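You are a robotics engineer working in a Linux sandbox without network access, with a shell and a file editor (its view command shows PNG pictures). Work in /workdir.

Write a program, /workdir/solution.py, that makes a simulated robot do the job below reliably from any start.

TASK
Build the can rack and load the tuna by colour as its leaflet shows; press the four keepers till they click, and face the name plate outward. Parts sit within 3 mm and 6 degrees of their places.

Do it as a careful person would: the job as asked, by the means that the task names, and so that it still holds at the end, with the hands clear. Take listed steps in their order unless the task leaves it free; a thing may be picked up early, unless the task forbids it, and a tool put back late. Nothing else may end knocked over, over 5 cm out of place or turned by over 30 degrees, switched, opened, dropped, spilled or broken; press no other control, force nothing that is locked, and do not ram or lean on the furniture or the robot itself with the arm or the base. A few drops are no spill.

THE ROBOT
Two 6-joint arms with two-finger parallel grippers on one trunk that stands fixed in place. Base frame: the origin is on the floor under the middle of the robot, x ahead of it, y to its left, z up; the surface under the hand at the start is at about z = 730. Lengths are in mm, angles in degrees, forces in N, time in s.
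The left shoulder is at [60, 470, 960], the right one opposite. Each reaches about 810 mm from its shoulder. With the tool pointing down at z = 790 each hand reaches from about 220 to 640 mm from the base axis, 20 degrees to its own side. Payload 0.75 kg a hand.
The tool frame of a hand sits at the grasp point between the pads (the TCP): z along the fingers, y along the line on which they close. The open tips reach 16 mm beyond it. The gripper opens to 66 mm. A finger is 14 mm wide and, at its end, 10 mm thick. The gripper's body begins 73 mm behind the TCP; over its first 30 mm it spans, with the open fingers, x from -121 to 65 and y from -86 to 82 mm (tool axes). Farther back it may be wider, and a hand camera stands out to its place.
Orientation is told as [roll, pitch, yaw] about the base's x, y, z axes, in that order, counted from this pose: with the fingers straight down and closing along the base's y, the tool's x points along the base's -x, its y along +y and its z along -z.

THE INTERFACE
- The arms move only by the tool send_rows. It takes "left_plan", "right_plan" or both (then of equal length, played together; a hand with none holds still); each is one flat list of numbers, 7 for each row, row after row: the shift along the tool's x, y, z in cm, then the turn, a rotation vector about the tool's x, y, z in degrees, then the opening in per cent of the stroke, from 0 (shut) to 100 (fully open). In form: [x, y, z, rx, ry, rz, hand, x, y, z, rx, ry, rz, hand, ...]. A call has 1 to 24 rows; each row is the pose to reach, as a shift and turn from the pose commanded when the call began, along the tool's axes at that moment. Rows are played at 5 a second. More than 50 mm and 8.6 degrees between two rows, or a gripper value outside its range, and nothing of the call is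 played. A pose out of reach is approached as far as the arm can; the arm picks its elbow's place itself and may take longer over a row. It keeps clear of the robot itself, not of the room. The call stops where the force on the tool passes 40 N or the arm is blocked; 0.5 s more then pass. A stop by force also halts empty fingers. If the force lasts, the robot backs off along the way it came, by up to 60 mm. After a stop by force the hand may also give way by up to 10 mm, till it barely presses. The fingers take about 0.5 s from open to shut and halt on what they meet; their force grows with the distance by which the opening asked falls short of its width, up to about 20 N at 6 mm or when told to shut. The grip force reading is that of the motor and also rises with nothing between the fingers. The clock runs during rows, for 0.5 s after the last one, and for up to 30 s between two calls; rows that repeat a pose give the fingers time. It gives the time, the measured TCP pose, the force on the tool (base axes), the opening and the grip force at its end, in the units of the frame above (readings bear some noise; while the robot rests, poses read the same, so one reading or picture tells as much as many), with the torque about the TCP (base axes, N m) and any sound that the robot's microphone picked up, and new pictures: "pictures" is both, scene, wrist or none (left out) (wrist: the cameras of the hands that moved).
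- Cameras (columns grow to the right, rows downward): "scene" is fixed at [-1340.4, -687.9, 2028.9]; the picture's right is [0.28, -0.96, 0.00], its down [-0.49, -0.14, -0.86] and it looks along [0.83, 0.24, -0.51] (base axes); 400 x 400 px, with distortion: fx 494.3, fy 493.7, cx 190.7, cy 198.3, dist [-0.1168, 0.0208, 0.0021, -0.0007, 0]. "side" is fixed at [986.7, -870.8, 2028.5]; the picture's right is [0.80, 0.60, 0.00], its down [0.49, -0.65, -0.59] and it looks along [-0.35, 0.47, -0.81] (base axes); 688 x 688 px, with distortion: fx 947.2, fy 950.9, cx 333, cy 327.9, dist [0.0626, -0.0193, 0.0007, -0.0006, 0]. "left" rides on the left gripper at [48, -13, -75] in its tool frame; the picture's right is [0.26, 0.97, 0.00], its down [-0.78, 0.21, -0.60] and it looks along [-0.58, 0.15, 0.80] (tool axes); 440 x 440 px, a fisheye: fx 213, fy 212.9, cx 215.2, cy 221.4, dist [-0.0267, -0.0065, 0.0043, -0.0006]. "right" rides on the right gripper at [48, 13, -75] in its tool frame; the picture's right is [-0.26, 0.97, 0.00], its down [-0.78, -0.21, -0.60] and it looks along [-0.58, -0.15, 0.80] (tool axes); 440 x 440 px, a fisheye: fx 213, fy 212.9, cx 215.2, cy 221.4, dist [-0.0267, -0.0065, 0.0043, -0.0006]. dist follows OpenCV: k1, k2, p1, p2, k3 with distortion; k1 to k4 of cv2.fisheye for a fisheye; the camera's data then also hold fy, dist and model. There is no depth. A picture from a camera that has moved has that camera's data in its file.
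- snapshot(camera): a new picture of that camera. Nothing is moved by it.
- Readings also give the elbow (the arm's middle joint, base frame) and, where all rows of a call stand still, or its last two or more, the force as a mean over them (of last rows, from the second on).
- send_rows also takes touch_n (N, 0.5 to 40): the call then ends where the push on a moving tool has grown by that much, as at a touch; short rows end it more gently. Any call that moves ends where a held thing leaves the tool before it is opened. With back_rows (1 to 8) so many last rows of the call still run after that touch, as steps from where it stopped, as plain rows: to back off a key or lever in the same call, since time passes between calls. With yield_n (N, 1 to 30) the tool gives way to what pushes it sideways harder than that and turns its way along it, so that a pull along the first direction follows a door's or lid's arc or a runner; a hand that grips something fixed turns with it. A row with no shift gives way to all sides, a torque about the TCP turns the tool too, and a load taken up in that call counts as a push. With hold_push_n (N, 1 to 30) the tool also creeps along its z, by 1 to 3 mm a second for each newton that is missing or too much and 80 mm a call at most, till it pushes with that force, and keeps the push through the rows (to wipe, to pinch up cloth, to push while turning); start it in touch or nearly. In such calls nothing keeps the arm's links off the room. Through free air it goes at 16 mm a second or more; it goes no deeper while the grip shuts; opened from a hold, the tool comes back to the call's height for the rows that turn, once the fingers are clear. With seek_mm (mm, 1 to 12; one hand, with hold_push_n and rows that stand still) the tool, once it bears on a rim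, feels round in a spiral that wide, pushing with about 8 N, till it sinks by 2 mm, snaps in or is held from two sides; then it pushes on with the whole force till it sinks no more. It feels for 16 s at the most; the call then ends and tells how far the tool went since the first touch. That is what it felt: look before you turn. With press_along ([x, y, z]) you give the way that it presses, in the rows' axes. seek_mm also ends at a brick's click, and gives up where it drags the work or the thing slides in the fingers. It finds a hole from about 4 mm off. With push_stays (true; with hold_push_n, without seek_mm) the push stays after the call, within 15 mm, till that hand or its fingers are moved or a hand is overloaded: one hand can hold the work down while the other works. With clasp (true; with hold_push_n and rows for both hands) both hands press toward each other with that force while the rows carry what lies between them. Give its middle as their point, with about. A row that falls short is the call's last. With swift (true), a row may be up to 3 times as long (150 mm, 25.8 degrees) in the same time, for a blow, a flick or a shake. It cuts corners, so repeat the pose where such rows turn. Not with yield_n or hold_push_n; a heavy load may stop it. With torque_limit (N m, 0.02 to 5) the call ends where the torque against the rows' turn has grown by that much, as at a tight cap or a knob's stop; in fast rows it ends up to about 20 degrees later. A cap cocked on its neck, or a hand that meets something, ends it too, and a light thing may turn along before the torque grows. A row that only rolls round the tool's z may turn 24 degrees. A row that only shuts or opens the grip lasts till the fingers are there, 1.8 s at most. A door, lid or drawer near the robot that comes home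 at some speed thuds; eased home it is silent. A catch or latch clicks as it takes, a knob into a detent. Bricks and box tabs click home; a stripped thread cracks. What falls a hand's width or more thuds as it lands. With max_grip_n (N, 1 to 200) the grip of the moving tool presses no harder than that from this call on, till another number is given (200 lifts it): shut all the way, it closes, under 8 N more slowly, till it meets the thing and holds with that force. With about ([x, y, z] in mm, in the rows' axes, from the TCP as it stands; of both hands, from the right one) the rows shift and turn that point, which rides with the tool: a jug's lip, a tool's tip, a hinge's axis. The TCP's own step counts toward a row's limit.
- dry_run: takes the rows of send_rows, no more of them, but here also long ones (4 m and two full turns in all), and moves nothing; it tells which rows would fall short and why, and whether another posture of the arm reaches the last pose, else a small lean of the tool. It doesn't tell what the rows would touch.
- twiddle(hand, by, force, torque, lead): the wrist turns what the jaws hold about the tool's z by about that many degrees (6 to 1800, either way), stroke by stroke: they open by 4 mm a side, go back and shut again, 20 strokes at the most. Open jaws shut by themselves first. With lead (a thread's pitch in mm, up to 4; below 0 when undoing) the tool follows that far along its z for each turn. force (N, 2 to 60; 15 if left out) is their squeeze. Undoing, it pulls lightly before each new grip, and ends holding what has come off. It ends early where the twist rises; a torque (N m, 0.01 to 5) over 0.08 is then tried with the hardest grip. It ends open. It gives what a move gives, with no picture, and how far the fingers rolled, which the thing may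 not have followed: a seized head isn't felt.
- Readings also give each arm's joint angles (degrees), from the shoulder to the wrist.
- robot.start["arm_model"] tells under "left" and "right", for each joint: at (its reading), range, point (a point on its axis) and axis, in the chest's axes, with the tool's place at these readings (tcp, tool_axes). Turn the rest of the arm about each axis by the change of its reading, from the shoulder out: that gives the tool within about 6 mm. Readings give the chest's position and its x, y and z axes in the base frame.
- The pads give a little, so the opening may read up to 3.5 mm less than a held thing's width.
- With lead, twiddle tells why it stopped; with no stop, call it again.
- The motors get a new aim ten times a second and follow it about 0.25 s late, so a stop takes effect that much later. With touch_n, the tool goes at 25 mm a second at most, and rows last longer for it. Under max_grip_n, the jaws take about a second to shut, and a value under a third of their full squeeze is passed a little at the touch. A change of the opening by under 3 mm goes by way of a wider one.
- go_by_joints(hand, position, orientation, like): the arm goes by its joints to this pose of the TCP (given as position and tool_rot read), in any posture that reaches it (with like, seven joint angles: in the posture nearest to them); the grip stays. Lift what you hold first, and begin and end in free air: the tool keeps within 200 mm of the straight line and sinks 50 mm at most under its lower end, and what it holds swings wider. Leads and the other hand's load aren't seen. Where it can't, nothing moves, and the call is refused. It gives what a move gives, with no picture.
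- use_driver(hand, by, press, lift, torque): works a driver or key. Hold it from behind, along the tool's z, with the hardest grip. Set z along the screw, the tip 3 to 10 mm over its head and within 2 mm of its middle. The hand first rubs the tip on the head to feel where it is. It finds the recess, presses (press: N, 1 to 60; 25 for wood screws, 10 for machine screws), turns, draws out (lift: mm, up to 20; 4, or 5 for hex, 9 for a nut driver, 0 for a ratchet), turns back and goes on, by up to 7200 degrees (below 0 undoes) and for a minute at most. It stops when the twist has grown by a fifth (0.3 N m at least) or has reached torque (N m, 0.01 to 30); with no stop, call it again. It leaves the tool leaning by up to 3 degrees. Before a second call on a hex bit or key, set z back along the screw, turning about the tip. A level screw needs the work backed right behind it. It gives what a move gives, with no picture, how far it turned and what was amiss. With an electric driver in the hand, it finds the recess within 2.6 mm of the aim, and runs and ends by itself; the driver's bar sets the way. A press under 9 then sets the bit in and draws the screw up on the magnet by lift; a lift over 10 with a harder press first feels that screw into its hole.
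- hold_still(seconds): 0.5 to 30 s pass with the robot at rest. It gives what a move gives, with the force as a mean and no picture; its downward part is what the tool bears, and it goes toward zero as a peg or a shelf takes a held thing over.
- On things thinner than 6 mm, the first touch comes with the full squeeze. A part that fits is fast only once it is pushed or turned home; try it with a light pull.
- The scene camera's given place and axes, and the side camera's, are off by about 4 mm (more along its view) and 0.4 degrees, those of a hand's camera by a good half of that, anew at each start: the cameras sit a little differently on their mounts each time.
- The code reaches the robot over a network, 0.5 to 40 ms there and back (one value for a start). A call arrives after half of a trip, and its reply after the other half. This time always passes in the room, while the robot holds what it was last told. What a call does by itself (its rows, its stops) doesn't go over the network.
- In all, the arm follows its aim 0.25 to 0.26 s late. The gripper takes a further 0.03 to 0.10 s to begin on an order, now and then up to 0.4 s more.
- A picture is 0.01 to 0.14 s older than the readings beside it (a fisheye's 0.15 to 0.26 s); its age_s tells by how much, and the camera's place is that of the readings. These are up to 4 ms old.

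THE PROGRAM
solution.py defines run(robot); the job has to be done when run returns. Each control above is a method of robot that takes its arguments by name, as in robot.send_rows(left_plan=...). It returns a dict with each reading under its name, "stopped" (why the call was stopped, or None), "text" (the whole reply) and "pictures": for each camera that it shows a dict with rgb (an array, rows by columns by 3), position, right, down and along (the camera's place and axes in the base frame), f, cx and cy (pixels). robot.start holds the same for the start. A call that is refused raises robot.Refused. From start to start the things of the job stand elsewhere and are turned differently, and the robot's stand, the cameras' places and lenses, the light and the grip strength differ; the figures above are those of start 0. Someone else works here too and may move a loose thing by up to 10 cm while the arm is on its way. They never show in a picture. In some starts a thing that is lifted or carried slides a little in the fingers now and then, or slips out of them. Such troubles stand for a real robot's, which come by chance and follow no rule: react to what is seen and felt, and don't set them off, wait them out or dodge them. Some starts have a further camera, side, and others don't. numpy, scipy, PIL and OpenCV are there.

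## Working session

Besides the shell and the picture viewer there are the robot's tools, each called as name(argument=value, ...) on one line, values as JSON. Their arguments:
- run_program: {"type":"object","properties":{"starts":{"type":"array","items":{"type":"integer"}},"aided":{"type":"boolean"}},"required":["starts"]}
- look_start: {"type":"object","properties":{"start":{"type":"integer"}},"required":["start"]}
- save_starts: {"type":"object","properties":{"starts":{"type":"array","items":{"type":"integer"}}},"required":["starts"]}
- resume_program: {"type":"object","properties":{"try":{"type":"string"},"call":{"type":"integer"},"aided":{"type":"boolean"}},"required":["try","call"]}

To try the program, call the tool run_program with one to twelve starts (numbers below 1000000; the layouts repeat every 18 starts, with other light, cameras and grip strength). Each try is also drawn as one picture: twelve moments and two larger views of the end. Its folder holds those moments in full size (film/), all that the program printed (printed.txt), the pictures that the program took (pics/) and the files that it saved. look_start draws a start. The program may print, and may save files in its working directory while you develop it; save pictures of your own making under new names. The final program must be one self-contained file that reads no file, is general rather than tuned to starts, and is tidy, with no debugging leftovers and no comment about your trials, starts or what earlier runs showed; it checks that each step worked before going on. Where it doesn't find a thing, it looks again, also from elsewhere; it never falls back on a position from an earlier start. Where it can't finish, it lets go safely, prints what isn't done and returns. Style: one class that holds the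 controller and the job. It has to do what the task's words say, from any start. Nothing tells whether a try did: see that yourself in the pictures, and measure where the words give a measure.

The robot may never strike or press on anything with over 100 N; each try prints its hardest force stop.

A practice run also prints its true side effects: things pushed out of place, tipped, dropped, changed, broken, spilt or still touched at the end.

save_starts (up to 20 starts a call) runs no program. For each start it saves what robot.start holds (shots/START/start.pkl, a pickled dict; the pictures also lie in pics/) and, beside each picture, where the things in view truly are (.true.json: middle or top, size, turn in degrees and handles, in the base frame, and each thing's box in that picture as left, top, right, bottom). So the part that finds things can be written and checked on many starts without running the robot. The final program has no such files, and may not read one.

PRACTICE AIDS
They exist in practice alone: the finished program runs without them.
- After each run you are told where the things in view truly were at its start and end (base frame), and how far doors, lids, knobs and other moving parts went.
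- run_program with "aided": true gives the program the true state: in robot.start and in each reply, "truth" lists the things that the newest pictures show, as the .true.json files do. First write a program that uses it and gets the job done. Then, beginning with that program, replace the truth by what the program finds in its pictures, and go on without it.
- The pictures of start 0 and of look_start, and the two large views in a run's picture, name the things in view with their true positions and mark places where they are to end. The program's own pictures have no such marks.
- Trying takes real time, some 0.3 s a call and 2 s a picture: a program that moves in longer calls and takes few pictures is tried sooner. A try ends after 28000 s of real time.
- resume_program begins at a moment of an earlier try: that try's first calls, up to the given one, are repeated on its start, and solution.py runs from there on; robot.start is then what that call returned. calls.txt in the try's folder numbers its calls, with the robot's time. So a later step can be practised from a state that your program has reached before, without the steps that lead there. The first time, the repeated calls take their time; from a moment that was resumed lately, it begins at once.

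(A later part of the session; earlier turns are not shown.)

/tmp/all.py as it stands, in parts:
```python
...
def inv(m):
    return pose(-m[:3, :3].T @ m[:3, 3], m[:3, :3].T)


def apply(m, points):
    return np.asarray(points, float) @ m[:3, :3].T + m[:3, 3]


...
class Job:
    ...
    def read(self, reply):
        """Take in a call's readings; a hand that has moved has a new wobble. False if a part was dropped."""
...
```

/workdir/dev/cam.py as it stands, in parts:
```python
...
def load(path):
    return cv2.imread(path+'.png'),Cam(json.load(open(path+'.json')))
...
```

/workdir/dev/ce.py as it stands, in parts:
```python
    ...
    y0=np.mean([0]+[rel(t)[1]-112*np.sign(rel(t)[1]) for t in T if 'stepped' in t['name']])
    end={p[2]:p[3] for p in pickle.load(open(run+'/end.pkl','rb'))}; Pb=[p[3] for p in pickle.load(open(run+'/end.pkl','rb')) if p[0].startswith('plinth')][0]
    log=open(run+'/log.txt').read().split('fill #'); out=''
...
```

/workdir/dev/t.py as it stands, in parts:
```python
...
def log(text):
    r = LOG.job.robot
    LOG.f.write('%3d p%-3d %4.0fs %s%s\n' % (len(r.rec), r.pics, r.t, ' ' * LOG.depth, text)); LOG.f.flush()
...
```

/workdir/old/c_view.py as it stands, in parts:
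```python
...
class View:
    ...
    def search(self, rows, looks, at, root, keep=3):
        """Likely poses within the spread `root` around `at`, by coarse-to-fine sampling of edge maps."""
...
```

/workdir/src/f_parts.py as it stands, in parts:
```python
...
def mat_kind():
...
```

run_program(starts=[1808,1809,1810,1811,1813,1814,1815,1839], aided=true)

```text
start 1808: the program ran to its end; ended at 1517 s after 532 calls; force stops 0; side effects: none; picture: runs/024_start1808/film.png
truly, at the start (base frame, mm): bamboo plinth middle [536.0, -105.0, 752.0], turned -90.0 degrees; stepped side middle [564.0, 177.0, 789.0], turned 180.0 degrees; stepped side middle [616.0, 177.0, 789.0], turned 180.0 degrees; collared rod middle [358.0, 177.0, 759.0], turned -90.0 degrees; collared rod middle [398.0, 177.0, 759.0], turned -90.0 degrees; collared rod middle [438.0, 177.0, 759.0], turned -90.0 degrees; collared rod middle [478.0, 177.0, 759.0], turned -90.0 degrees; small tuna can middle [374.0, -418.0, 778.0], turned 180.0 degrees; small tuna can middle [484.0, -356.0, 778.0], turned 180.0 degrees; small tuna can middle [374.0, -294.0, 778.0], turned 180.0 degrees; small tuna can middle [374.0, -480.0, 778.0], turned 180.0 degrees; small tuna can middle [484.0, -418.0, 778.0], turned 180.0 degrees; small tuna can middle [374.0, -356.0, 778.0], turned 180.0 degrees; small tuna can middle [484.0, -294.0, 778.0], turned 180.0 degrees; small tuna can middle [484.0, -480.0, 778.0], turned 180.0 degrees; name plate middle [375.0, -105.0, 764.0], turned -90.0 degrees
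truly, at the end (base frame, mm): bamboo plinth middle [536.0, -105.0, 752.0], turned -90.0 degrees; stepped side middle [540.0, -218.0, 793.0], turned -90.0 degrees; stepped side middle [540.0, 7.0, 793.0], turned -90.0 degrees; collared rod middle [477.0, -106.0, 785.0], turned -90.0 degrees; collared rod middle [604.0, -106.0, 830.0], turned -90.0 degrees; collared rod middle [526.0, -106.0, 785.0], turned -90.0 degrees; collared rod middle [555.0, -106.0, 830.0], turned -90.0 degrees; small tuna can middle [501.0, -30.0, 813.0], turned 0.0 degrees; small tuna can middle [501.0, -80.0, 813.0], turned 0.0 degrees; small tuna can middle [501.0, -181.0, 813.0], turned 180.0 degrees; small tuna can middle [501.0, -130.0, 813.0], turned 180.0 degrees; small tuna can middle [579.0, -32.0, 858.0], turned 0.0 degrees; small tuna can middle [579.0, -81.0, 858.0], turned 0.0 degrees; small tuna can middle [579.0, -130.0, 858.0], turned 0.0 degrees; small tuna can middle [579.0, -181.0, 858.0], turned 0.0 degrees; name plate middle [452.0, -105.0, 768.0], turned -90.0 degrees
The rack is built and loaded.
done 19 532 cpu 878 wall 3504

start 1809: the program ran to its end; ended at 1333 s after 528 calls; force stops 0; side effects: none; picture: runs/024_start1809/film.png
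truly, at the start (base frame, mm): bamboo plinth middle [531.0, -100.0, 752.0], turned -89.0 degrees; stepped side middle [554.0, 182.0, 789.0], turned -179.0 degrees; stepped side middle [606.0, 183.0, 789.0], turned -179.0 degrees; collared rod middle [348.0, 179.0, 759.0], turned -89.0 degrees; collared rod middle [388.0, 179.0, 759.0], turned -89.0 degrees; collared rod middle [428.0, 180.0, 759.0], turned -89.0 degrees; collared rod middle [468.0, 181.0, 759.0], turned -89.0 degrees; small tuna can middle [374.0, -416.0, 778.0], turned -179.0 degrees; small tuna can middle [483.0, -352.0, 778.0], turned -179.0 degrees; small tuna can middle [372.0, -292.0, 778.0], turned -179.0 degrees; small tuna can middle [375.0, -478.0, 778.0], turned -179.0 degrees; small tuna can middle [484.0, -414.0, 778.0], turned -179.0 degrees; small tuna can middle [373.0, -354.0, 778.0], turned -179.0 degrees; small tuna can middle [482.0, -290.0, 778.0], turned -179.0 degrees; small tuna can middle [485.0, -476.0, 778.0], turned -179.0 degrees; name plate middle [370.0, -103.0, 764.0], turned -89.0 degrees
truly, at the end (base frame, mm): bamboo plinth middle [531.0, -101.0, 752.0], turned -89.0 degrees; stepped side middle [537.0, -213.0, 793.0], turned -89.0 degrees; stepped side middle [533.0, 11.0, 793.0], turned -89.0 degrees; collared rod middle [598.0, -99.0, 830.0], turned -89.0 degrees; collared rod middle [549.0, -100.0, 830.0], turned -89.0 degrees; collared rod middle [471.0, -103.0, 785.0], turned -89.0 degrees; collared rod middle [520.0, -101.0, 785.0], turned -89.0 degrees; small tuna can middle [495.0, -29.0, 813.0], turned 1.0 degrees; small tuna can middle [496.0, -77.0, 813.0], turned 1.0 degrees; small tuna can middle [496.0, -126.0, 813.0], turned -179.0 degrees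; small tuna can middle [497.0, -176.0, 813.0], turned -179.0 degrees; small tuna can middle [573.0, -26.0, 858.0], turned 1.0 degrees; small tuna can middle [574.0, -75.0, 858.0], turned 1.0 degrees; small tuna can middle [575.0, -176.0, 858.0], turned 1.0 degrees; small tuna can middle [574.0, -125.0, 858.0], turned 1.0 degrees; name plate middle [447.0, -102.0, 768.0], turned -89.0 degrees
The rack is built and loaded.
done 19 528 cpu 585 wall 2943

start 1810: the program ran to its end; ended at 1687 s after 552 calls; force stops 0; side effects: none; picture: runs/024_start1810/film.png
truly, at the start (base frame, mm): bamboo plinth middle [486.0, 45.0, 752.0], turned -90.0 degrees; stepped side middle [514.0, 327.0, 789.0], turned -180.0 degrees; stepped side middle [566.0, 327.0, 789.0], turned -180.0 degrees; collared rod middle [308.0, 327.0, 759.0], turned -90.0 degrees; collared rod middle [348.0, 327.0, 759.0], turned -90.0 degrees; collared rod middle [388.0, 327.0, 759.0], turned -90.0 degrees; collared rod middle [428.0, 327.0, 759.0], turned -90.0 degrees; small tuna can middle [324.0, -268.0, 778.0], turned -180.0 degrees; small tuna can middle [434.0, -206.0, 778.0], turned -180.0 degrees; small tuna can middle [324.0, -144.0, 778.0], turned -180.0 degrees; small tuna can middle [324.0, -330.0, 778.0], turned -180.0 degrees; small tuna can middle [434.0, -268.0, 778.0], turned -180.0 degrees; small tuna can middle [324.0, -206.0, 778.0], turned -180.0 degrees; small tuna can middle [434.0, -144.0, 778.0], turned -180.0 degrees; small tuna can middle [434.0, -330.0, 778.0], turned -180.0 degrees; name plate middle [325.0, 45.0, 764.0], turned -90.0 degrees
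truly, at the end (base frame, mm): bamboo plinth middle [486.0, 45.0, 752.0], turned -90.0 degrees; stepped side middle [491.0, -67.0, 793.0], turned -90.0 degrees; stepped side middle [490.0, 157.0, 793.0], turned -90.0 degrees; collared rod middle [427.0, 44.0, 785.0], turned -90.0 degrees; collared rod middle [476.0, 44.0, 785.0], turned -90.0 degrees; collared rod middle [554.0, 45.0, 830.0], turned 90.0 degrees; collared rod middle [505.0, 44.0, 830.0], turned -90.0 degrees; small tuna can middle [451.0, 120.0, 813.0], turned -180.0 degrees; small tuna can middle [451.0, 70.0, 813.0], turned 0.0 degrees; small tuna can middle [451.0, -29.0, 813.0], turned 0.0 degrees; small tuna can middle [451.0, 20.0, 813.0], turned 0.0 degrees; small tuna can middle [529.0, 119.0, 858.0], turned -180.0 degrees; small tuna can middle [529.0, 69.0, 858.0], turned 0.0 degrees; small tuna can middle [529.0, -30.0, 858.0], turned 0.0 degrees; small tuna can middle [529.0, 19.0, 858.0], turned 0.0 degrees; name plate middle [402.0, 45.0, 768.0], turned -90.0 degrees
The rack is built and loaded.
done 19 552 cpu 1016 wall 3754

start 1811: the program ran to its end; ended at 1871 s after 643 calls; force stops 0; side effects: none; picture: runs/024_start1811/film.png
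truly, at the start (base frame, mm): bamboo plinth middle [482.0, 10.0, 752.0], turned -90.0 degrees; stepped side middle [512.0, 291.0, 789.0], turned 180.0 degrees; stepped side middle [564.0, 291.0, 789.0], turned 180.0 degrees; collared rod middle [306.0, 293.0, 759.0], turned -90.0 degrees; collared rod middle [346.0, 292.0, 759.0], turned -90.0 degrees; collared rod middle [386.0, 292.0, 759.0], turned -90.0 degrees; collared rod middle [426.0, 292.0, 759.0], turned -90.0 degrees; small tuna can middle [318.0, -302.0, 778.0], turned 180.0 degrees; small tuna can middle [428.0, -241.0, 778.0], turned 180.0 degrees; small tuna can middle [319.0, -178.0, 778.0], turned 180.0 degrees; small tuna can middle [317.0, -364.0, 778.0], turned 180.0 degrees; small tuna can middle [428.0, -303.0, 778.0], turned 180.0 degrees; small tuna can middle [318.0, -240.0, 778.0], turned 180.0 degrees; small tuna can middle [429.0, -179.0, 778.0], turned 180.0 degrees; small tuna can middle [427.0, -365.0, 778.0], turned 180.0 degrees; name plate middle [321.0, 11.0, 764.0], turned -90.0 degrees
truly, at the end (base frame, mm): bamboo plinth middle [482.0, 10.0, 752.0], turned -90.0 degrees; stepped side middle [485.0, -102.0, 793.0], turned -90.0 degrees; stepped side middle [487.0, 122.0, 793.0], turned -90.0 degrees; collared rod middle [472.0, 10.0, 785.0], turned -90.0 degrees; collared rod middle [501.0, 10.0, 830.0], turned -90.0 degrees; collared rod middle [423.0, 11.0, 785.0], turned -90.0 degrees; collared rod middle [550.0, 10.0, 830.0], turned 90.0 degrees; small tuna can middle [448.0, 83.0, 813.0], turned 0.0 degrees; small tuna can middle [448.0, 35.0, 813.0], turned 0.0 degrees; small tuna can middle [447.0, -14.0, 813.0], turned 0.0 degrees; small tuna can middle [447.0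, -66.0, 813.0], turned 180.0 degrees; small tuna can middle [526.0, 86.0, 858.0], turned 180.0 degrees; small tuna can middle [526.0, 36.0, 858.0], turned 0.0 degrees; small tuna can middle [525.0, -65.0, 858.0], turned 0.0 degrees; small tuna can middle [525.0, -17.0, 858.0], turned 0.0 degrees; name plate middle [398.0, 10.0, 768.0], turned -90.0 degrees
The rack is built and loaded.
done 19 643 cpu 1013 wall 3985

start 1813: the program ran to its end; ended at 1543 s after 640 calls; force stops 0; side effects: none; picture: runs/024_start1813/film.png
truly, at the start (base frame, mm): bamboo plinth middle [536.0, -105.0, 752.0], turned -90.0 degrees; stepped side middle [564.0, 177.0, 789.0], turned 180.0 degrees; stepped side middle [616.0, 177.0, 789.0], turned 180.0 degrees; collared rod middle [358.0, 177.0, 759.0], turned -90.0 degrees; collared rod middle [398.0, 177.0, 759.0], turned -90.0 degrees; collared rod middle [438.0, 177.0, 759.0], turned -90.0 degrees; collared rod middle [478.0, 177.0, 759.0], turned -90.0 degrees; small tuna can middle [374.0, -418.0, 778.0], turned 180.0 degrees; small tuna can middle [484.0, -356.0, 778.0], turned 180.0 degrees; small tuna can middle [374.0, -294.0, 778.0], turned 180.0 degrees; small tuna can middle [374.0, -480.0, 778.0], turned 180.0 degrees; small tuna can middle [484.0, -418.0, 778.0], turned 180.0 degrees; small tuna can middle [374.0, -356.0, 778.0], turned 180.0 degrees; small tuna can middle [484.0, -294.0, 778.0], turned 180.0 degrees; small tuna can middle [484.0, -480.0, 778.0], turned 180.0 degrees; name plate middle [375.0, -105.0, 764.0], turned -90.0 degrees
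truly, at the end (base frame, mm): bamboo plinth middle [536.0, -105.0, 752.0], turned -90.0 degrees; stepped side middle [541.0, -217.0, 793.0], turned -90.0 degrees; stepped side middle [541.0, 7.0, 793.0], turned -90.0 degrees; collared rod middle [604.0, -105.0, 830.0], turned -90.0 degrees; collared rod middle [526.0, -105.0, 785.0], turned -90.0 degrees; collared rod middle [477.0, -105.0, 785.0], turned -90.0 degrees; collared rod middle [555.0, -104.0, 830.0], turned -90.0 degrees; small tuna can middle [502.0, -29.0, 813.0], turned 0.0 degrees; small tuna can middle [502.0, -80.0, 813.0], turned 0.0 degrees; small tuna can middle [502.0, -130.0, 813.0], turned 180.0 degrees; small tuna can middle [502.0, -180.0, 813.0], turned 180.0 degrees; small tuna can middle [580.0, -79.0, 858.0], turned 0.0 degrees; small tuna can middle [580.0, -29.0, 858.0], turned 0.0 degrees; small tuna can middle [580.0, -180.0, 858.0], turned 0.0 degrees; small tuna can middle [580.0, -129.0, 858.0], turned 0.0 degrees; name plate middle [452.0, -105.0, 768.0], turned -90.0 degrees
The rack is built and loaded.
done 19 640 cpu 673 wall 3214

start 1814: the program ran to its end; ended at 1845 s after 450 calls; force stops 0; side effects: none; picture: runs/024_start1814/film.png
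truly, at the start (base frame, mm): bamboo plinth middle [484.0, 51.0, 752.0], turned -90.0 degrees; stepped side middle [511.0, 333.0, 789.0], turned -180.0 degrees; stepped side middle [563.0, 334.0, 789.0], turned -180.0 degrees; collared rod middle [305.0, 333.0, 759.0], turned -90.0 degrees; collared rod middle [345.0, 333.0, 759.0], turned -90.0 degrees; collared rod middle [385.0, 333.0, 759.0], turned -90.0 degrees; collared rod middle [425.0, 333.0, 759.0], turned -90.0 degrees; small tuna can middle [322.0, -262.0, 778.0], turned -180.0 degrees; small tuna can middle [432.0, -200.0, 778.0], turned -180.0 degrees; small tuna can middle [322.0, -138.0, 778.0], turned -180.0 degrees; small tuna can middle [323.0, -324.0, 778.0], turned -180.0 degrees; small tuna can middle [432.0, -262.0, 778.0], turned -180.0 degrees; small tuna can middle [322.0, -200.0, 778.0], turned -180.0 degrees; small tuna can middle [432.0, -138.0, 778.0], turned -180.0 degrees; small tuna can middle [433.0, -324.0, 778.0], turned -180.0 degrees; name plate middle [323.0, 51.0, 764.0], turned -90.0 degrees
truly, at the end (base frame, mm): bamboo plinth middle [484.0, 51.0, 752.0], turned -90.0 degrees; stepped side middle [488.0, -61.0, 794.0], turned -90.0 degrees; stepped side middle [487.0, 164.0, 793.0], turned -90.0 degrees; collared rod middle [473.0, 52.0, 785.0], turned -90.0 degrees; collared rod middle [551.0, 52.0, 830.0], turned 90.0 degrees; collared rod middle [503.0, 51.0, 830.0], turned -90.0 degrees; collared rod middle [425.0, 52.0, 785.0], turned -90.0 degrees; small tuna can middle [322.0, -262.0, 778.0], turned -180.0 degrees; small tuna can middle [430.0, -200.0, 778.0], turned 174.0 degrees; small tuna can middle [322.0, -138.0, 778.0], turned -180.0 degrees; small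 tuna can middle [323.0, -324.0, 778.0], turned -180.0 degrees; small tuna can middle [432.0, -262.0, 778.0], turned -180.0 degrees; small tuna can middle [322.0, -200.0, 778.0], turned -180.0 degrees; small tuna can middle [432.0, -138.0, 778.0], turned -180.0 degrees; small tuna can middle [432.0, -324.0, 778.0], turned -180.0 degrees; name plate middle [323.0, 51.0, 764.0], turned -90.0 degrees
Not done: keeper at [-35.0, -112.0], plate at [-84.0, 0.0], blue can at [43.0, 25.0], blue can at [43.0, 75.0], yellow can at [43.0, -25.0], yellow can at [43.0, -75.0], red can at [-35.0, 25.0], red can at [-35.0, 75.0], green can at [-35.0, -25.0], green can at [-35.0, -75.0]
done 9 450 cpu 1258 wall 3987

start 1815: the program ran to its end; ended at 1371 s after 539 calls; force stops 0; side effects: none; picture: runs/024_start1815/film.png
truly, at the start (base frame, mm): bamboo plinth middle [486.0, 45.0, 752.0], turned -90.0 degrees; stepped side middle [514.0, 327.0, 789.0], turned -180.0 degrees; stepped side middle [566.0, 327.0, 789.0], turned -180.0 degrees; collared rod middle [308.0, 327.0, 759.0], turned -90.0 degrees; collared rod middle [348.0, 327.0, 759.0], turned -90.0 degrees; collared rod middle [388.0, 327.0, 759.0], turned -90.0 degrees; collared rod middle [428.0, 327.0, 759.0], turned -90.0 degrees; small tuna can middle [324.0, -268.0, 778.0], turned -180.0 degrees; small tuna can middle [434.0, -206.0, 778.0], turned -180.0 degrees; small tuna can middle [324.0, -144.0, 778.0], turned -180.0 degrees; small tuna can middle [324.0, -330.0, 778.0], turned -180.0 degrees; small tuna can middle [434.0, -268.0, 778.0], turned -180.0 degrees; small tuna can middle [324.0, -206.0, 778.0], turned -180.0 degrees; small tuna can middle [434.0, -144.0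, 778.0], turned -180.0 degrees; small tuna can middle [434.0, -330.0, 778.0], turned -180.0 degrees; name plate middle [325.0, 45.0, 764.0], turned -90.0 degrees
truly, at the end (base frame, mm): bamboo plinth middle [486.0, 45.0, 752.0], turned -90.0 degrees; stepped side middle [490.0, -67.0, 793.0], turned -90.0 degrees; stepped side middle [490.0, 157.0, 793.0], turned -90.0 degrees; collared rod middle [554.0, 44.0, 830.0], turned 90.0 degrees; collared rod middle [505.0, 44.0, 830.0], turned -90.0 degrees; collared rod middle [476.0, 44.0, 785.0], turned -90.0 degrees; collared rod middle [427.0, 45.0, 785.0], turned -90.0 degrees; small tuna can middle [451.0, 120.0, 813.0], turned 0.0 degrees; small tuna can middle [451.0, 70.0, 813.0], turned 0.0 degrees; small tuna can middle [451.0, -30.0, 813.0], turned 0.0 degrees; small tuna can middle [451.0, 20.0, 813.0], turned 0.0 degrees; small tuna can middle [529.0, 119.0, 858.0], turned 180.0 degrees; small tuna can middle [529.0, 71.0, 858.0], turned 0.0 degrees; small tuna can middle [529.0, -30.0, 858.0], turned 0.0 degrees; small tuna can middle [529.0, 21.0, 858.0], turned 0.0 degrees; name plate middle [402.0, 45.0, 768.0], turned -90.0 degrees
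The rack is built and loaded.
done 19 539 cpu 609 wall 3051

start 1839: the program ran to its end; ended at 1757 s after 655 calls; force stops 0; side effects: none; picture: runs/024_start1839/film.png
truly, at the start (base frame, mm): bamboo plinth middle [500.0, 6.0, 752.0], turned 95.0 degrees; stepped side middle [510.0, 301.0, 789.0], turned 180.0 degrees; stepped side middle [562.0, 300.0, 789.0], turned 180.0 degrees; collared rod middle [304.0, 303.0, 759.0], turned -90.0 degrees; collared rod middle [344.0, 302.0, 759.0], turned -90.0 degrees; collared rod middle [384.0, 302.0, 759.0], turned -90.0 degrees; collared rod middle [424.0, 302.0, 759.0], turned -90.0 degrees; small tuna can middle [315.0, -293.0, 778.0], turned 180.0 degrees; small tuna can middle [425.0, -231.0, 778.0], turned 180.0 degrees; small tuna can middle [316.0, -169.0, 778.0], turned 180.0 degrees; small tuna can middle [314.0, -355.0, 778.0], turned 180.0 degrees; small tuna can middle [425.0, -293.0, 778.0], turned 180.0 degrees; small tuna can middle [315.0, -231.0, 778.0], turned 180.0 degrees; small tuna can middle [426.0, -169.0, 778.0], turned 180.0 degrees; small tuna can middle [424.0, -355.0, 778.0], turned 180.0 degrees; name plate middle [319.0, 20.0, 764.0], turned -90.0 degrees
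truly, at the end (base frame, mm): bamboo plinth middle [500.0, 6.0, 752.0], turned 95.0 degrees; stepped side middle [506.0, -107.0, 794.0], turned 95.0 degrees; stepped side middle [486.0, 118.0, 793.0], turned 95.0 degrees; collared rod middle [559.0, 13.0, 785.0], turned 95.0 degrees; collared rod middle [481.0, 2.0, 830.0], turned 95.0 degrees; collared rod middle [433.0, -3.0, 830.0], turned -85.0 degrees; collared rod middle [510.0, 7.0, 785.0], turned -85.0 degrees; small tuna can middle [541.0, -65.0, 813.0], turned 5.0 degrees; small tuna can middle [537.0, -16.0, 813.0], turned 5.0 degrees; small tuna can middle [532.0, 36.0, 813.0], turned -175.0 degrees; small tuna can middle [528.0, 86.0, 813.0], turned 5.0 degrees; small tuna can middle [464.0, -74.0, 858.0], turned 5.0 degrees; small tuna can middle [459.0, -26.0, 858.0], turned 5.0 degrees; small tuna can middle [450.0, 76.0, 858.0], turned 5.0 degrees; small tuna can middle [455.0, 25.0, 858.0], turned 5.0 degrees; name plate middle [583.0, 14.0, 768.0], turned 95.0 degrees
The rack is built and loaded.
done 19 650 cpu 923 wall 3831
```

```bash
cd /workdir && for d in runs/024_*; do cp -r $d/pics $d/p; echo == $d $(grep -c snap $d/log.txt); grep -E "!!|REJECT|lose|set_down|NOT IN|press|Traceback" $d/log.txt | grep -v "heard: snap" | cut -c1-150 | head -8; done
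```

```text
== runs/024_start1808 4
122 p46   476s   !! send_rows stopped in row 2 (right hand): the held thing left the tool; the commanded pose is now the measured one []
177 p63   634s   !! send_rows stopped in row 2 (left hand): the held thing left the tool; the commanded pose is now the measured one []
== runs/024_start1809 4
 84 p28   293s   lose R -> None 
 85 p28   295s   !! send_rows stopped in row 1 (right hand): the held thing left the tool; the commanded pose is now the measured one []
483 p184 1240s  judge R can13 -> None REJECTED
== runs/024_start1810 4
== runs/024_start1811 4
208 p87   878s   lose L -> None 
== runs/024_start1813 4
106 p36   340s   !! send_rows stopped in row 8 (left hand): the held thing left the tool; the commanded pose is now the measured one []
106 p36   340s   lose L -> None 
119 p39   368s   !! send_rows stopped in row 1 (left hand): the held thing left the tool; the commanded pose is now the measured one []
== runs/024_start1814 3
== runs/024_start1815 4
347 p134  954s  judge R can10 -> None REJECTED
== runs/024_start1839 4
314 p119  991s   !! send_rows None ['right hand out of reach, approached as far as the arm can: row 1 (row 1: the arm would meet the other arm; short 
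314 p119  991s   synchronise R -> None NOT IN STEP
315 p119  992s   !! send_rows None ['right hand out of reach, approached as far as the arm can: row 1 (row 1: the arm would meet the other arm; short 
315 p119  992s   synchronise R -> None NOT IN STEP
316 p119  993s   !! send_rows None ['right hand out of reach, approached as far as the arm can: row 1 (row 1: the arm would meet the other arm; short 
317 p120  993s   synchronise R -> None NOT IN STEP
318 p120 1011s   !! send_rows None ['right hand out of reach, approached as far as the arm can: row 1 (row 1: the arm would meet the other arm; short 
318 p120 1011s   synchronise R -> None NOT IN STEP
```

```bash
cd /workdir && awk '/fill #9/{f=1} f' runs/024_start1814/log.txt | cut -c1-200 | head -120
```

```text
281 p106  931s fill #9keeper
281 p106  931s  plan [keeper16] #9keeper -> [R[(0 10 -10)](0.0 -0.7 0.7) c9.5 play6.0, L[(2 0 7)](-0.6 0.0 -0.8) c7.6 play16, L[(2 0 7)](-0.6 0.0 -0.8) c4.0 play22.0]  [13s cpu]
281 p106  931s  inspect keeper16
283 p107  948s   forget keeper16 -> None 
285 p108  955s   forget keeper16 -> None 
285 p108  955s   forget keeper16 -> None 
285 p108  955s  look_over (-110, 0) 35 0 [keeper] lying
287 p109  964s  look_over (-60, -280) 10 0 [keeper] lying
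289 p110  971s  look_over (-120, -430) 15 0 [keeper] lying
291 p111  978s  look_over (100, -420) 15 0 [keeper] lying
293 p112  984s  look_over (100, -210) 15 0 [keeper] lying
295 p113  992s  look_over (100, 270) 15 0 [keeper] lying
297 p114 1001s  look_over (-80, 280) 10 0 [keeper] lying
299 p115 1007s  look_over (-110, 0) 35 0 [keeper] tumbled
301 p116 1015s  look_over (-60, -280) 10 0 [keeper] tumbled
303 p117 1028s  look_over (-120, -430) 15 0 [keeper] tumbled
305 p118 1042s  look_over (100, -420) 15 0 [keeper] tumbled
307 p119 1059s  look_over (100, -210) 15 0 [keeper] tumbled
309 p120 1077s  look_over (100, 270) 15 0 [keeper] tumbled
311 p121 1095s  look_over (-80, 280) 10 0 [keeper] tumbled
313 p122 1112s  look_over (-100, 0) 25 -40 [keeper] lying
315 p123 1127s  look_over (100, 0) 25 -40 [keeper] lying
317 p124 1136s  look_over (-100, -240) 25 -40 [keeper] lying
319 p125 1145s  look_over (100, -240) 25 -40 [keeper] lying
322 p126 1156s  look_over (-100, -460) 25 -40 [keeper] lying
324 p127 1165s  look_over (100, -460) 25 -40 [keeper] lying
326 p128 1172s  look_over (-100, 240) 25 -40 [keeper] lying
328 p129 1179s  look_over (100, 240) 25 -40 [keeper] lying
330 p130 1188s  look_over (-100, 440) 25 -40 [keeper] lying
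332 p131 1198s  look_over (100, 440) 25 -40 [keeper] lying
334 p132 1203s  look_over (-100, 0) 10 0 [keeper] lying
336 p133 1214s  look_over (100, 0) 10 0 [keeper] lying
338 p134 1224s  look_over (-100, -240) 10 0 [keeper] lying
340 p135 1229s  look_over (100, -240) 10 0 [keeper] lying
342 p136 1236s  look_over (-100, -460) 10 0 [keeper] lying
344 p137 1243s  look_over (100, -460) 10 0 [keeper] lying
346 p138 1248s  look_over (-100, 240) 10 0 [keeper] lying
348 p139 1254s  look_over (100, 240) 10 0 [keeper] lying
350 p140 1261s  look_over (-100, 440) 10 0 [keeper] lying
352 p141 1269s  look_over (100, 440) 10 0 [keeper] lying
354 p142 1274s  look_over (-100, 0) 30 40 [keeper] lying
357 p143 1286s  look_over (100, 0) 30 40 [keeper] lying
359 p144 1293s  look_over (-100, -240) 30 40 [keeper] lying
361 p145 1301s  look_over (100, -240) 30 40 [keeper] lying
363 p146 1308s  look_over (-100, -460) 30 40 [keeper] lying
365 p147 1318s  look_over (100, -460) 30 40 [keeper] lying
367 p148 1323s  look_over (-100, 240) 30 40 [keeper] lying
369 p149 1330s  look_over (100, 240) 30 40 [keeper] lying
371 p150 1338s  look_over (-100, 440) 30 40 [keeper] lying
373 p151 1346s  look_over (100, 440) 30 40 [keeper] lying
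375 p152 1352s  look_over (-100, 0) 25 -40 [keeper] tumbled
377 p153 1361s  look_over (100, 0) 25 -40 [keeper] tumbled
379 p154 1379s  look_over (-100, -240) 25 -40 [keeper] tumbled
381 p155 1396s  look_over (100, -240) 25 -40 [keeper] tumbled
383 p156 1412s  look_over (-100, -460) 25 -40 [keeper] tumbled
385 p157 1428s  look_over (100, -460) 25 -40 [keeper] tumbled
387 p158 1441s   discover view keeper -> [keeper31] (417 -344 808)0.63 [11s cpu]
387 p158 1441s  plan [keeper31] #9keeper -> [R[(26 3 6)](-0.5 -0.9 0.0) c3.2 play22.0, L[(0 0 3)](-0.7 0.0 -0.7) c3.9 play16, L[(0 0 3)](-0.7 0.0 -0.7) c2.9 play22.0]  [10s cpu]
387 p158 1441s  inspect keeper31
389 p159 1464s   forget keeper31 -> None 
389 p159 1464s   discover view keeper -> [keeper32] (320 -357 754)0.61
391 p160 1471s   forget keeper31 -> None 
391 p160 1471s   forget keeper31 -> None 
391 p160 1471s  plan [keeper32] #9keeper -> [R[(27 -2 6)](-0.7 0.7 0.0) c14.0 play22.0, L[(0 0 3)](-0.7 0.0 -0.7) c3.9 play16, L[(0 0 3)](-0.7 0.0 -0.7) c2.9 play22.0]  [10s cpu]
391 p160 1471s  inspect keeper32
393 p161 1487s   forget keeper32 -> None 
395 p162 1492s   forget keeper32 -> None 
395 p162 1492s   forget keeper32 -> None 
395 p162 1492s  look_over (-100, 240) 25 -40 [keeper] tumbled
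397 p163 1498s  look_over (100, 240) 25 -40 [keeper] tumbled
399 p164 1511s  look_over (-100, 440) 25 -40 [keeper] tumbled
401 p165 1522s  look_over (100, 440) 25 -40 [keeper] tumbled
403 p166 1534s  look_over (-100, 0) 10 0 [keeper] tumbled
405 p167 1548s  look_over (100, 0) 10 0 [keeper] tumbled
407 p168 1561s  look_over (-100, -240) 10 0 [keeper] tumbled
409 p169 1573s  look_over (100, -240) 10 0 [keeper] tumbled
411 p170 1589s  look_over (-100, -460) 10 0 [keeper] tumbled
413 p171 1601s  look_over (100, -460) 10 0 [keeper] tumbled
415 p172 1615s   discover view keeper -> [keeper33] (370 -368 835)0.60 [9s cpu]
415 p172 1615s  plan [keeper33] #9keeper -> [R[(0 0 3)](-0.7 0.0 -0.7) c3.7 play22.0, R[(0 0 3)](-0.7 0.0 -0.7) c1.3 play22.0] 
415 p172 1615s  inspect keeper33
417 p173 1633s   forget keeper33 -> None 
419 p174 1638s   forget keeper33 -> None 
419 p174 1638s   forget keeper33 -> None 
419 p174 1638s  look_over (-100, 240) 10 0 [keeper] tumbled
421 p175 1646s  look_over (100, 240) 10 0 [keeper] tumbled
423 p176 1656s  look_over (-100, 440) 10 0 [keeper] tumbled
425 p177 1669s  look_over (100, 440) 10 0 [keeper] tumbled
427 p178 1680s  look_over (-100, 0) 30 40 [keeper] tumbled
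429 p179 1693s  look_over (100, 0) 30 40 [keeper] tumbled
432 p180 1712s  look_over (-100, -240) 30 40 [keeper] tumbled
434 p181 1725s  look_over (100, -240) 30 40 [keeper] tumbled
436 p182 1742s  look_over (-100, -460) 30 40 [keeper] tumbled
438 p183 1760s  look_over (100, -460) 30 40 [keeper] tumbled
440 p184 1772s  look_over (-100, 240) 30 40 [keeper] tumbled
442 p185 1787s  look_over (100, 240) 30 40 [keeper] tumbled
444 p186 1801s  look_over (-100, 440) 30 40 [keeper] tumbled
446 p187 1814s  look_over (100, 440) 30 40 [keeper] tumbled
448 p188 1828s finish 
```

```bash
cd /workdir && grep -n -E "keeper" runs/024_start1814/log.txt | grep -E "discover|forget|inspect|pick|grab" | head -40 | cut -c1-220; cat dev/va.py; cat dev/cand.py
```

```text
8: 11 p4     39s  discover view keeper -> [keeper14] (527 -413 742)0.80 [8s cpu]
11: 13 p5     58s  discover view keeper -> [keeper16] (306 -353 741)0.61
14: 15 p6     75s  discover view keeper -> [keeper18, keeper19, keeper20] (660 -220 741)0.76 (630 -327 738)0.75 (494 -237 754)0.72
132:167 p66   497s  inspect keeper18
133:169 p67   530s   forget keeper18 -> None 
134:169 p67   530s   discover view keeper -> [keeper27] (685 -236 739)0.91
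135:171 p68   540s   forget keeper18 -> None 
136:171 p68   540s   forget keeper18 -> None 
138:171 p68   540s  inspect keeper14
139:173 p69   575s   forget keeper14 -> None 
140:173 p69   575s   discover view keeper -> [keeper28] (527 -415 739)0.93
146:180 p72   614s   grab keeper28 R[(26 0 8)](-0.3 0.0 -1.0) c1.8 play22.0 -> True width 11.7
153:192 p76   642s   grab keeper28 L[(0 0 3)](-0.7 0.0 -0.7) c5.3 play16 -> True width 17.6
166:208 p81   676s  inspect keeper27
167:210 p82   709s   forget keeper27 -> None 
168:212 p83   719s   forget keeper27 -> None 
169:212 p83   719s   forget keeper27 -> None 
171:212 p83   719s  inspect keeper20
172:215 p84   755s   forget keeper20 -> None 
173:215 p84   755s   discover view keeper -> [keeper29] (494 -238 752)0.74
179:225 p87   797s   grab keeper29 R[(1 0 8)](-0.3 0.0 -0.9) c6.2 play6.0 -> True width 17.9
192:238 p92   820s  inspect keeper19
193:240 p93   845s   forget keeper19 -> None 
194:240 p93   845s   discover view keeper -> [keeper30] (630 -328 738)0.83
200:253 p96   888s   grab keeper30 R[(0 11 -8)](0.0 -1.0 0.3) c4.4 play6.0 -> True width 20.7
208:267 p101  906s   grab keeper30 L[(0 0 8)](0.0 0.0 -1.0) c5.1 play16 -> True width 17.5
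221:281 p106  931s  inspect keeper16
222:283 p107  948s   forget keeper16 -> None 
223:285 p108  955s   forget keeper16 -> None 
224:285 p108  955s   forget keeper16 -> None 
275:387 p158 1441s   discover view keeper -> [keeper31] (417 -344 808)0.63 [11s cpu]
277:387 p158 1441s  inspect keeper31
278:389 p159 1464s   forget keeper31 -> None 
279:389 p159 1464s   discover view keeper -> [keeper32] (320 -357 754)0.61
280:391 p160 1471s   forget keeper31 -> None 
281:391 p160 1471s   forget keeper31 -> None 
283:391 p160 1471s  inspect keeper32
284:393 p161 1487s   forget keeper32 -> None 
285:395 p162 1492s   forget keeper32 -> None 
286:395 p162 1492s   forget keeper32 -> None 
# python dev/va.py RUN pic,pic.. : all fits of these pictures
exec(open('/workdir/dev/tools.py').read())
exec(open('/workdir/dev/vo.py').read().split("if __name__")[0].split("\n",2)[2])
OBS,view=getobs(sys.argv[1]); ims=[]; sc=float(os.environ.get('S',1.5))
for n in map(int,sys.argv[2].split(',')):
    v=view(n); v.rgb=v.rgb.clip(0,255); best={}
    for o in OBS:
        if o.pic==n and (o.tag not in best or o.fit.merit>best[o.tag].fit.merit): best[o.tag]=o
    print(n,' '.join('%s %.2f/%.0f%s'%(t,o.fit.merit,o.fit.seen,(v.camera[:3,:3]@gap(o.fit.at,o.at)[:3]).round().astype(int)) for t,o in best.items() if o.fit.seen>30))
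    im=draw(v,[],sc,mask=False)
    for k,o in enumerate(best.values()):
        rows=visible(v,o.shape,o.fit.at,o.others)
        for p in project(v,apply(o.fit.at,rows[:,0])) if len(rows) else (): cv2.circle(im,tuple((((p+.5)*sc-.5)*16).round().astype(int)),12,(0,0,255) if o.fit.merit>.45 and o.fit.seen>60 else (255,255,0),-1,cv2.LINE_AA,4)
    cv2.putText(im,str(n),(5,18),0,.6,(255,255,255),2); ims.append(im)
w=min(int(os.environ.get('W',2)),len(ims)); ims+=[ims[0]*0]*(-len(ims)%w)
cv2.imwrite('/workdir/v/a.png',np.vstack([np.hstack(ims[k:k+w]) for k in range(0,len(ims),w)]))
def explain(job,view,kn,way='standing',top=6,rests=None,doubt=None):
    kind=job.kinds[kn]; camera=job.camera(view.arm); screens=job.screens(view.arm,None); tumbled=way=='tumbled'; doubt=doubt or ((10,7) if tumbled else kind.doubt)
    root=np.kron(np.eye(2),camera[:3,:3].T)*np.r_[4,4,doubt[0],doubt[1],doubt[1],150/kind.shape.radius]
    if kind.shape.look=='dark': view=masked(view,[(job.mat.kind.rim,inv(camera)@job.where(job.mat))])
    unknown=masked(view,[(p.shape,inv(camera)@job.where(p)) for p in job.parts if p.kind.grasps and not p.lost]); out=[]
    floor=functools.partial(job.floor,anywhere=way!='standing')
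    for r,rest in enumerate(kind.rests):
        if (way=='standing' and r) or (tumbled and kind.stand and not r): continue
        for rough,twin in itertools.product(sweep(unknown,kind.shape,rest,camera,floor,2*kind.count+8,tumbled),kind.twins):
            rough=rough@twin; at=inv(camera)@rough; stand=[(kind.stand,at)] if kind.stand and r==0 else []
            f=fit_shape(view,kind.shape,at,root@root.T,screens+stand)
            if f.seen: out.append((f.merit,f,r,rough,job.taken(kind,rough),in_view(view,kind.shape,at,screens),label_colour(view,kind,f.at,screens+stand) if kind.colours else ''))
    out.sort(key=lambda o:-o[0]); P=inv(job.where(job.plinth))
    for m,f,r,rough,tk,iv,col in out[:top]: print('  rest',r,(P@camera@f.at)[:3,3].round(),'yaw %.0f merit %.2f seen %.0f paint %.2f weakest %.2f'%(yaw_of(rough),m,f.seen,f.paint,f.weakest),'taken' if tk else '','' if f.whole else 'part','view %.2f'%iv,col)
    return out
```

```bash
cd /workdir && S=1 W=3 python dev/va.py 024_start1814 107,108,110,111,112,113 2>&1 | tail -3
```

```text
111 mat5 0.75/365[-2 -1 -2] can10 0.84/75[0 0 0] can11 0.88/83[0 0 0] can15 0.82/83[0 0 0]
112 mat5 0.88/324[ 0 -1  0] can7 1.00/95[0 0 0]
113 plinth4 0.74/189[0 0 0] mat5 0.95/241[0 0 0] can7 0.92/76[0 0 0] can8 1.00/96[0 0 0] can9 0.25/93[0 0 0] can10 0.69/39[0 0 0] can11 0.83/46[0 0 0] can15 0.58/47[0 0 0] can17 0.91/89[0 0 0] side22 0.79/173[0 0 0] rod24 0.70/31[0 0 0] rod25 0.85/43[0 0 0] keeper29 0.72/190[0 1 0]
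```

```bash
cd /workdir && S=1 W=3 python dev/va.py 024_start1814 6,67,68,82,83,113 2>&1 | cut -c1-50 | tail -6
```

```text
6 mat5 0.87/275[2 0 1] can7 1.00/95[0 0 0] can9 0.
67 mat5 0.92/222[3 1 1] keeper14 0.47/32[0 0 0] ke
68 plinth4 0.99/125[-1  0  0] mat5 0.96/293[2 1 0]
82 mat5 0.96/174[2 0 0] keeper19 0.70/222[0 0 0]
83 plinth4 0.90/188[-1  0  1] mat5 0.89/368[2 0 0]
113 plinth4 0.74/189[0 0 0] mat5 0.95/241[0 0 0] c
```

View /workdir/v/a.png

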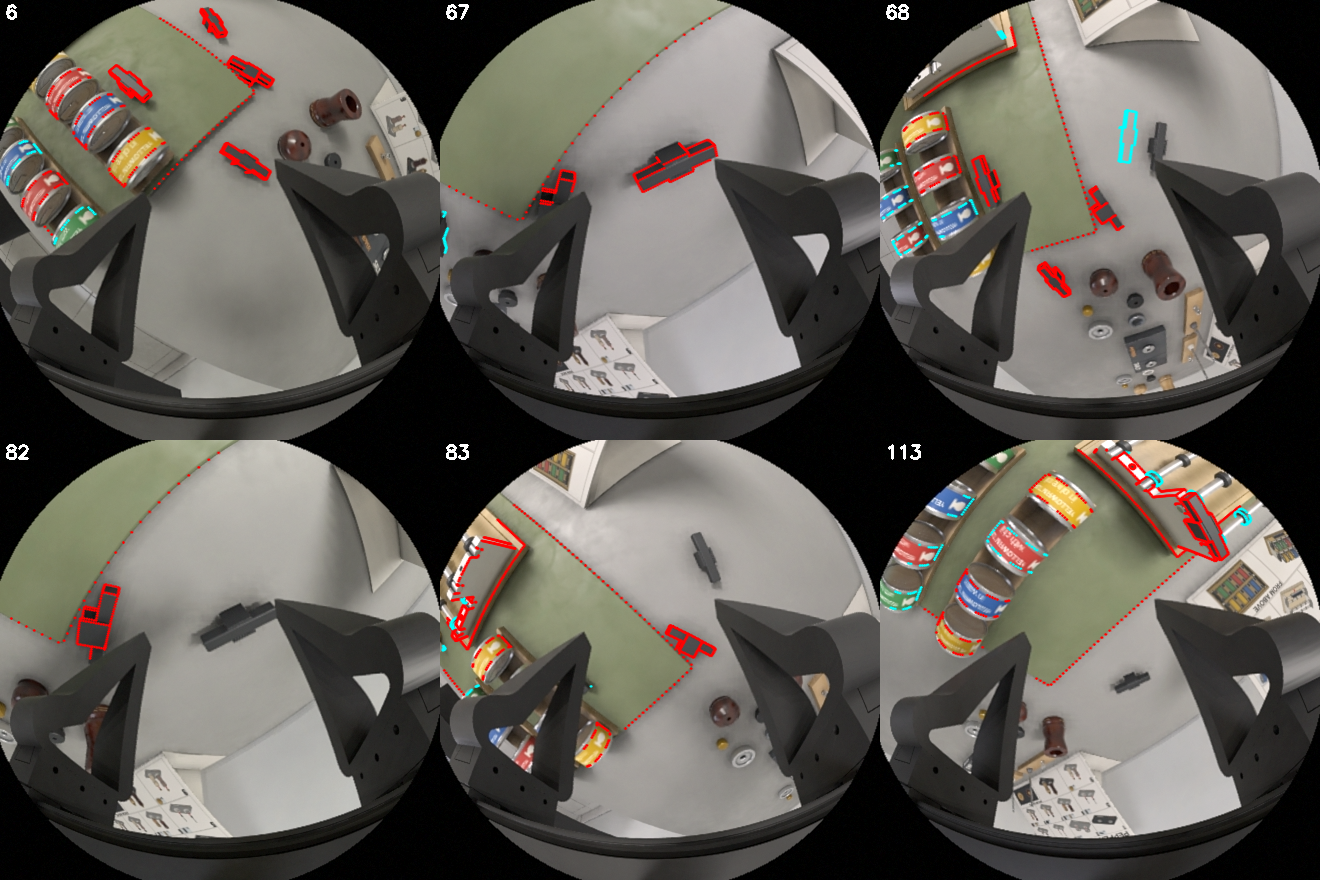

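```bash
cd /workdir && cat > dev/kp.py <<'E'
exec(open('/workdir/dev/tools.py').read())
import re
out=[]
for d in sorted(glob.glob('/workdir/runs/0[12][3-8]_start*')):
    if not os.path.exists(d+'/end.pkl') or not os.path.exists(d+'/log.txt'): continue
    end=pickle.load(open(d+'/end.pkl','rb')); mat=[e[3] for e in end if e[0].startswith('mat')]
    if not mat: continue
    t=open(d+'/log.txt').read(); ps=[]
    for k in re.findall(r'pick (\S+)|grab (keeper\d+)',t):
        if k[1] and k[1] not in ps: ps.append(k[1])
    row=[]
    for k in ps:
        m=re.search(r'discover view keeper -> \[([^\]]*\b%s\b[^\]]*)\] (.*)'%k,t)
        if not m: continue
        i=m.group(1).split(', ').index(k); p=np.array(re.findall(r'\(([^)]*)\)',m.group(2))[i].split(),float)
        row.append(apply(inv(mat[0]),p)[:2].round().astype(int).tolist())
    out+=row
out=np.array(out); print(len(out),mat_kind().shape.corners[-1]); print('x',np.sort(out[:,0])[[0,1,2,3,5,10,-10,-5,-4,-3,-2,-1]]); print('y',np.sort(out[:,1])[[0,1,2,3,5,10,-10,-5,-4,-3,-2,-1]])
print(out[(out[:,0]>200)|(out[:,1]<-470)].tolist())
E
python dev/kp.py; grep -n -A32 "^def sweep" src/c_view.py; grep -n -A14 "^def surroundings" src/f_parts.py; grep -n -A12 "^def mat_kind" src/f_parts.py
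```

```text
203 [168. 408.   0.]
x [-166 -165 -159 -157 -157 -145  214  224  224  224  249  250]
y [-530 -474 -474 -473 -468 -464 -114   92   93  177  177  372]
[[205, -364], [-60, -473], [209, -381], [210, -381], [211, -382], [210, -381], [204, -317], [224, -311], [250, -376], [249, -373], [213, -295], [215, -304], [-135, -530], [208, -381], [208, -381], [224, -270], [215, -303], [-145, -474], [209, -381], [206, -364], [217, -295], [-59, -472], [214, -297], [210, -286], [215, -304], [-145, -474], [224, -271]]
250:def sweep(view, shape, rest, camera, floor, count, tumbled):
251-    """Rough poses, best first, in which the shape may rest like this in the view; if tumbled, aslant on other things.
252-
253-    Edge pixels are paired with level edges of the shape at random, and the best pairings are improved.
254-    A guess is a row of x and y (where it shows against the ground), yaw, two tilts and a lift.
255-    `floor` gives the height of the ground at places, and nan where no part is looked for.
256-    """
257-    random, (eye, top) = np.random.default_rng(0), np.split(camera[:3, 3], [2])
258-    _, _, clear, value = cv2.split(channel(view, shape.look))
259-    value = cv2.GaussianBlur(value, (0, 0), 1.2)
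260-    slope = np.dstack([cv2.Scharr(value, cv2.CV_32F, *d) / 32 for d in ((1, 0), (0, 1))])
261-    strong = view.free & (np.linalg.norm(slope, axis=2) > clear)
262-    pixels, normals = np.argwhere(strong)[:, ::-1], unit(slope[strong])
263-    sights = rays(view, np.stack([pixels, pixels + normals[:, ::-1] * (1, -1)], 1)) @ camera[:3, :3].T
264-    sights = sights[painted(view, shape.look, pixels + 1.5 * normals) & (sights[:, 0, 2] < -0.7)]
265-    sights = sights[..., :2] / -sights[..., 2:]
266-    sights = sights[np.isfinite(floor(eye + sights[:, 0] * (top - TABLE - 30)))] @ (1, 1j)
267-    if len(sights) == 0:
268-        return []
269-
270-    def laid(guesses):
271-        ats, ground = turns(guesses[:, 2:3] * Z) @ turns(guesses[:, 3:] * (1, 1, 0)), floor(guesses)
272-        ats[:, 2, 3] = ground + np.abs(guesses[:, 5])
273-        ats[:, :2, 3] = eye + (guesses[:, :2] - eye) * ((top - ats[:, 2, 3]) / (top - ground))[:, None]
274-        return ats
275-
276-    edges, inward = resting_edges(shape, rest, random)
277-    number = 40000 if tumbled else 5000
278-    chosen, sights = random.choice(np.flatnonzero(inward), number), sights[random.integers(len(sights), size=number)]
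279-    tilt = tumbled * random.normal(size=(number, 3)) * (13, 13, 0)
280-    lift = tumbled * (random.exponential(20, number) + 60 * (random.random(number) < 0.25))
281-    lift -= np.minimum(0, turns(tilt)[:, 2, :3] @ apply(rest, shape.corners).T).min(axis=1)
282-    point = np.einsum('nij,nj->ni', turns(tilt)[:, :3, :3], edges[chosen, 0])
92:def surroundings():
93-    """The pale table round the mat, and the leaflet that leans back behind it, in the mat's frame."""
94-    shape = new_shape('white')
95-    for x0, y0, x1, y1 in ((-400, -700, 500, -408), (-400, -408, -168, 408), (168, -408, 500, 408)):
96-        add_block(shape, (x0, y0, -MAT - 1), (x1, y1, -MAT))
97-    return add_solid(shape, [(x, y, z) for x, z in ((200, -MAT), (355, 260), (400, 260), (400, -MAT))
98-                             for y in (-185, 250)])
99-
100-
101-def side_kind():
102-    """Origin in the middle of its foot; x points to the high step."""
103-    shape, profile = new_shape('white'), [(-78, 0)]
104-    for hole, top in ((-39, LOW), (39, HIGH)):
105-        add_block(shape, (hole - 39, -6, 0), (hole + 39, 6, top - 12))
106-        for a, b in ((-39, -29.5), (-18.5, 18.5), (29.5, 39)):
75:def mat_kind():
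76-    shape, rim = add_block(new_shape('green'), (-168, -408, -MAT), (168, 408, 0)), new_shape('')
77-    add_outline(shape, -168, 168, -408, 408, 1, 8)
78-    for side in (-1, 1):
79-        add_block(rim, (168 * side - 4, -412, -MAT), (168 * side + 4, 412, 0))
80-        add_block(rim, (-172, 408 * side - 4, -MAT), (172, 408 * side + 4, 0))
81-    return new_kind('mat', shape, [], rim=rim, spots=np.mgrid[-150:151:15, -390:391:15, :1].reshape(3, -1).T)
82-
83-
84-def furniture():
85-    """The table, and the robot's own platform with the bases of its arms."""
86-    shape = add_block(new_shape(''), (150, -900, TABLE - 60), (1200, 900, TABLE))
87-    for y in (-470, 470):
```

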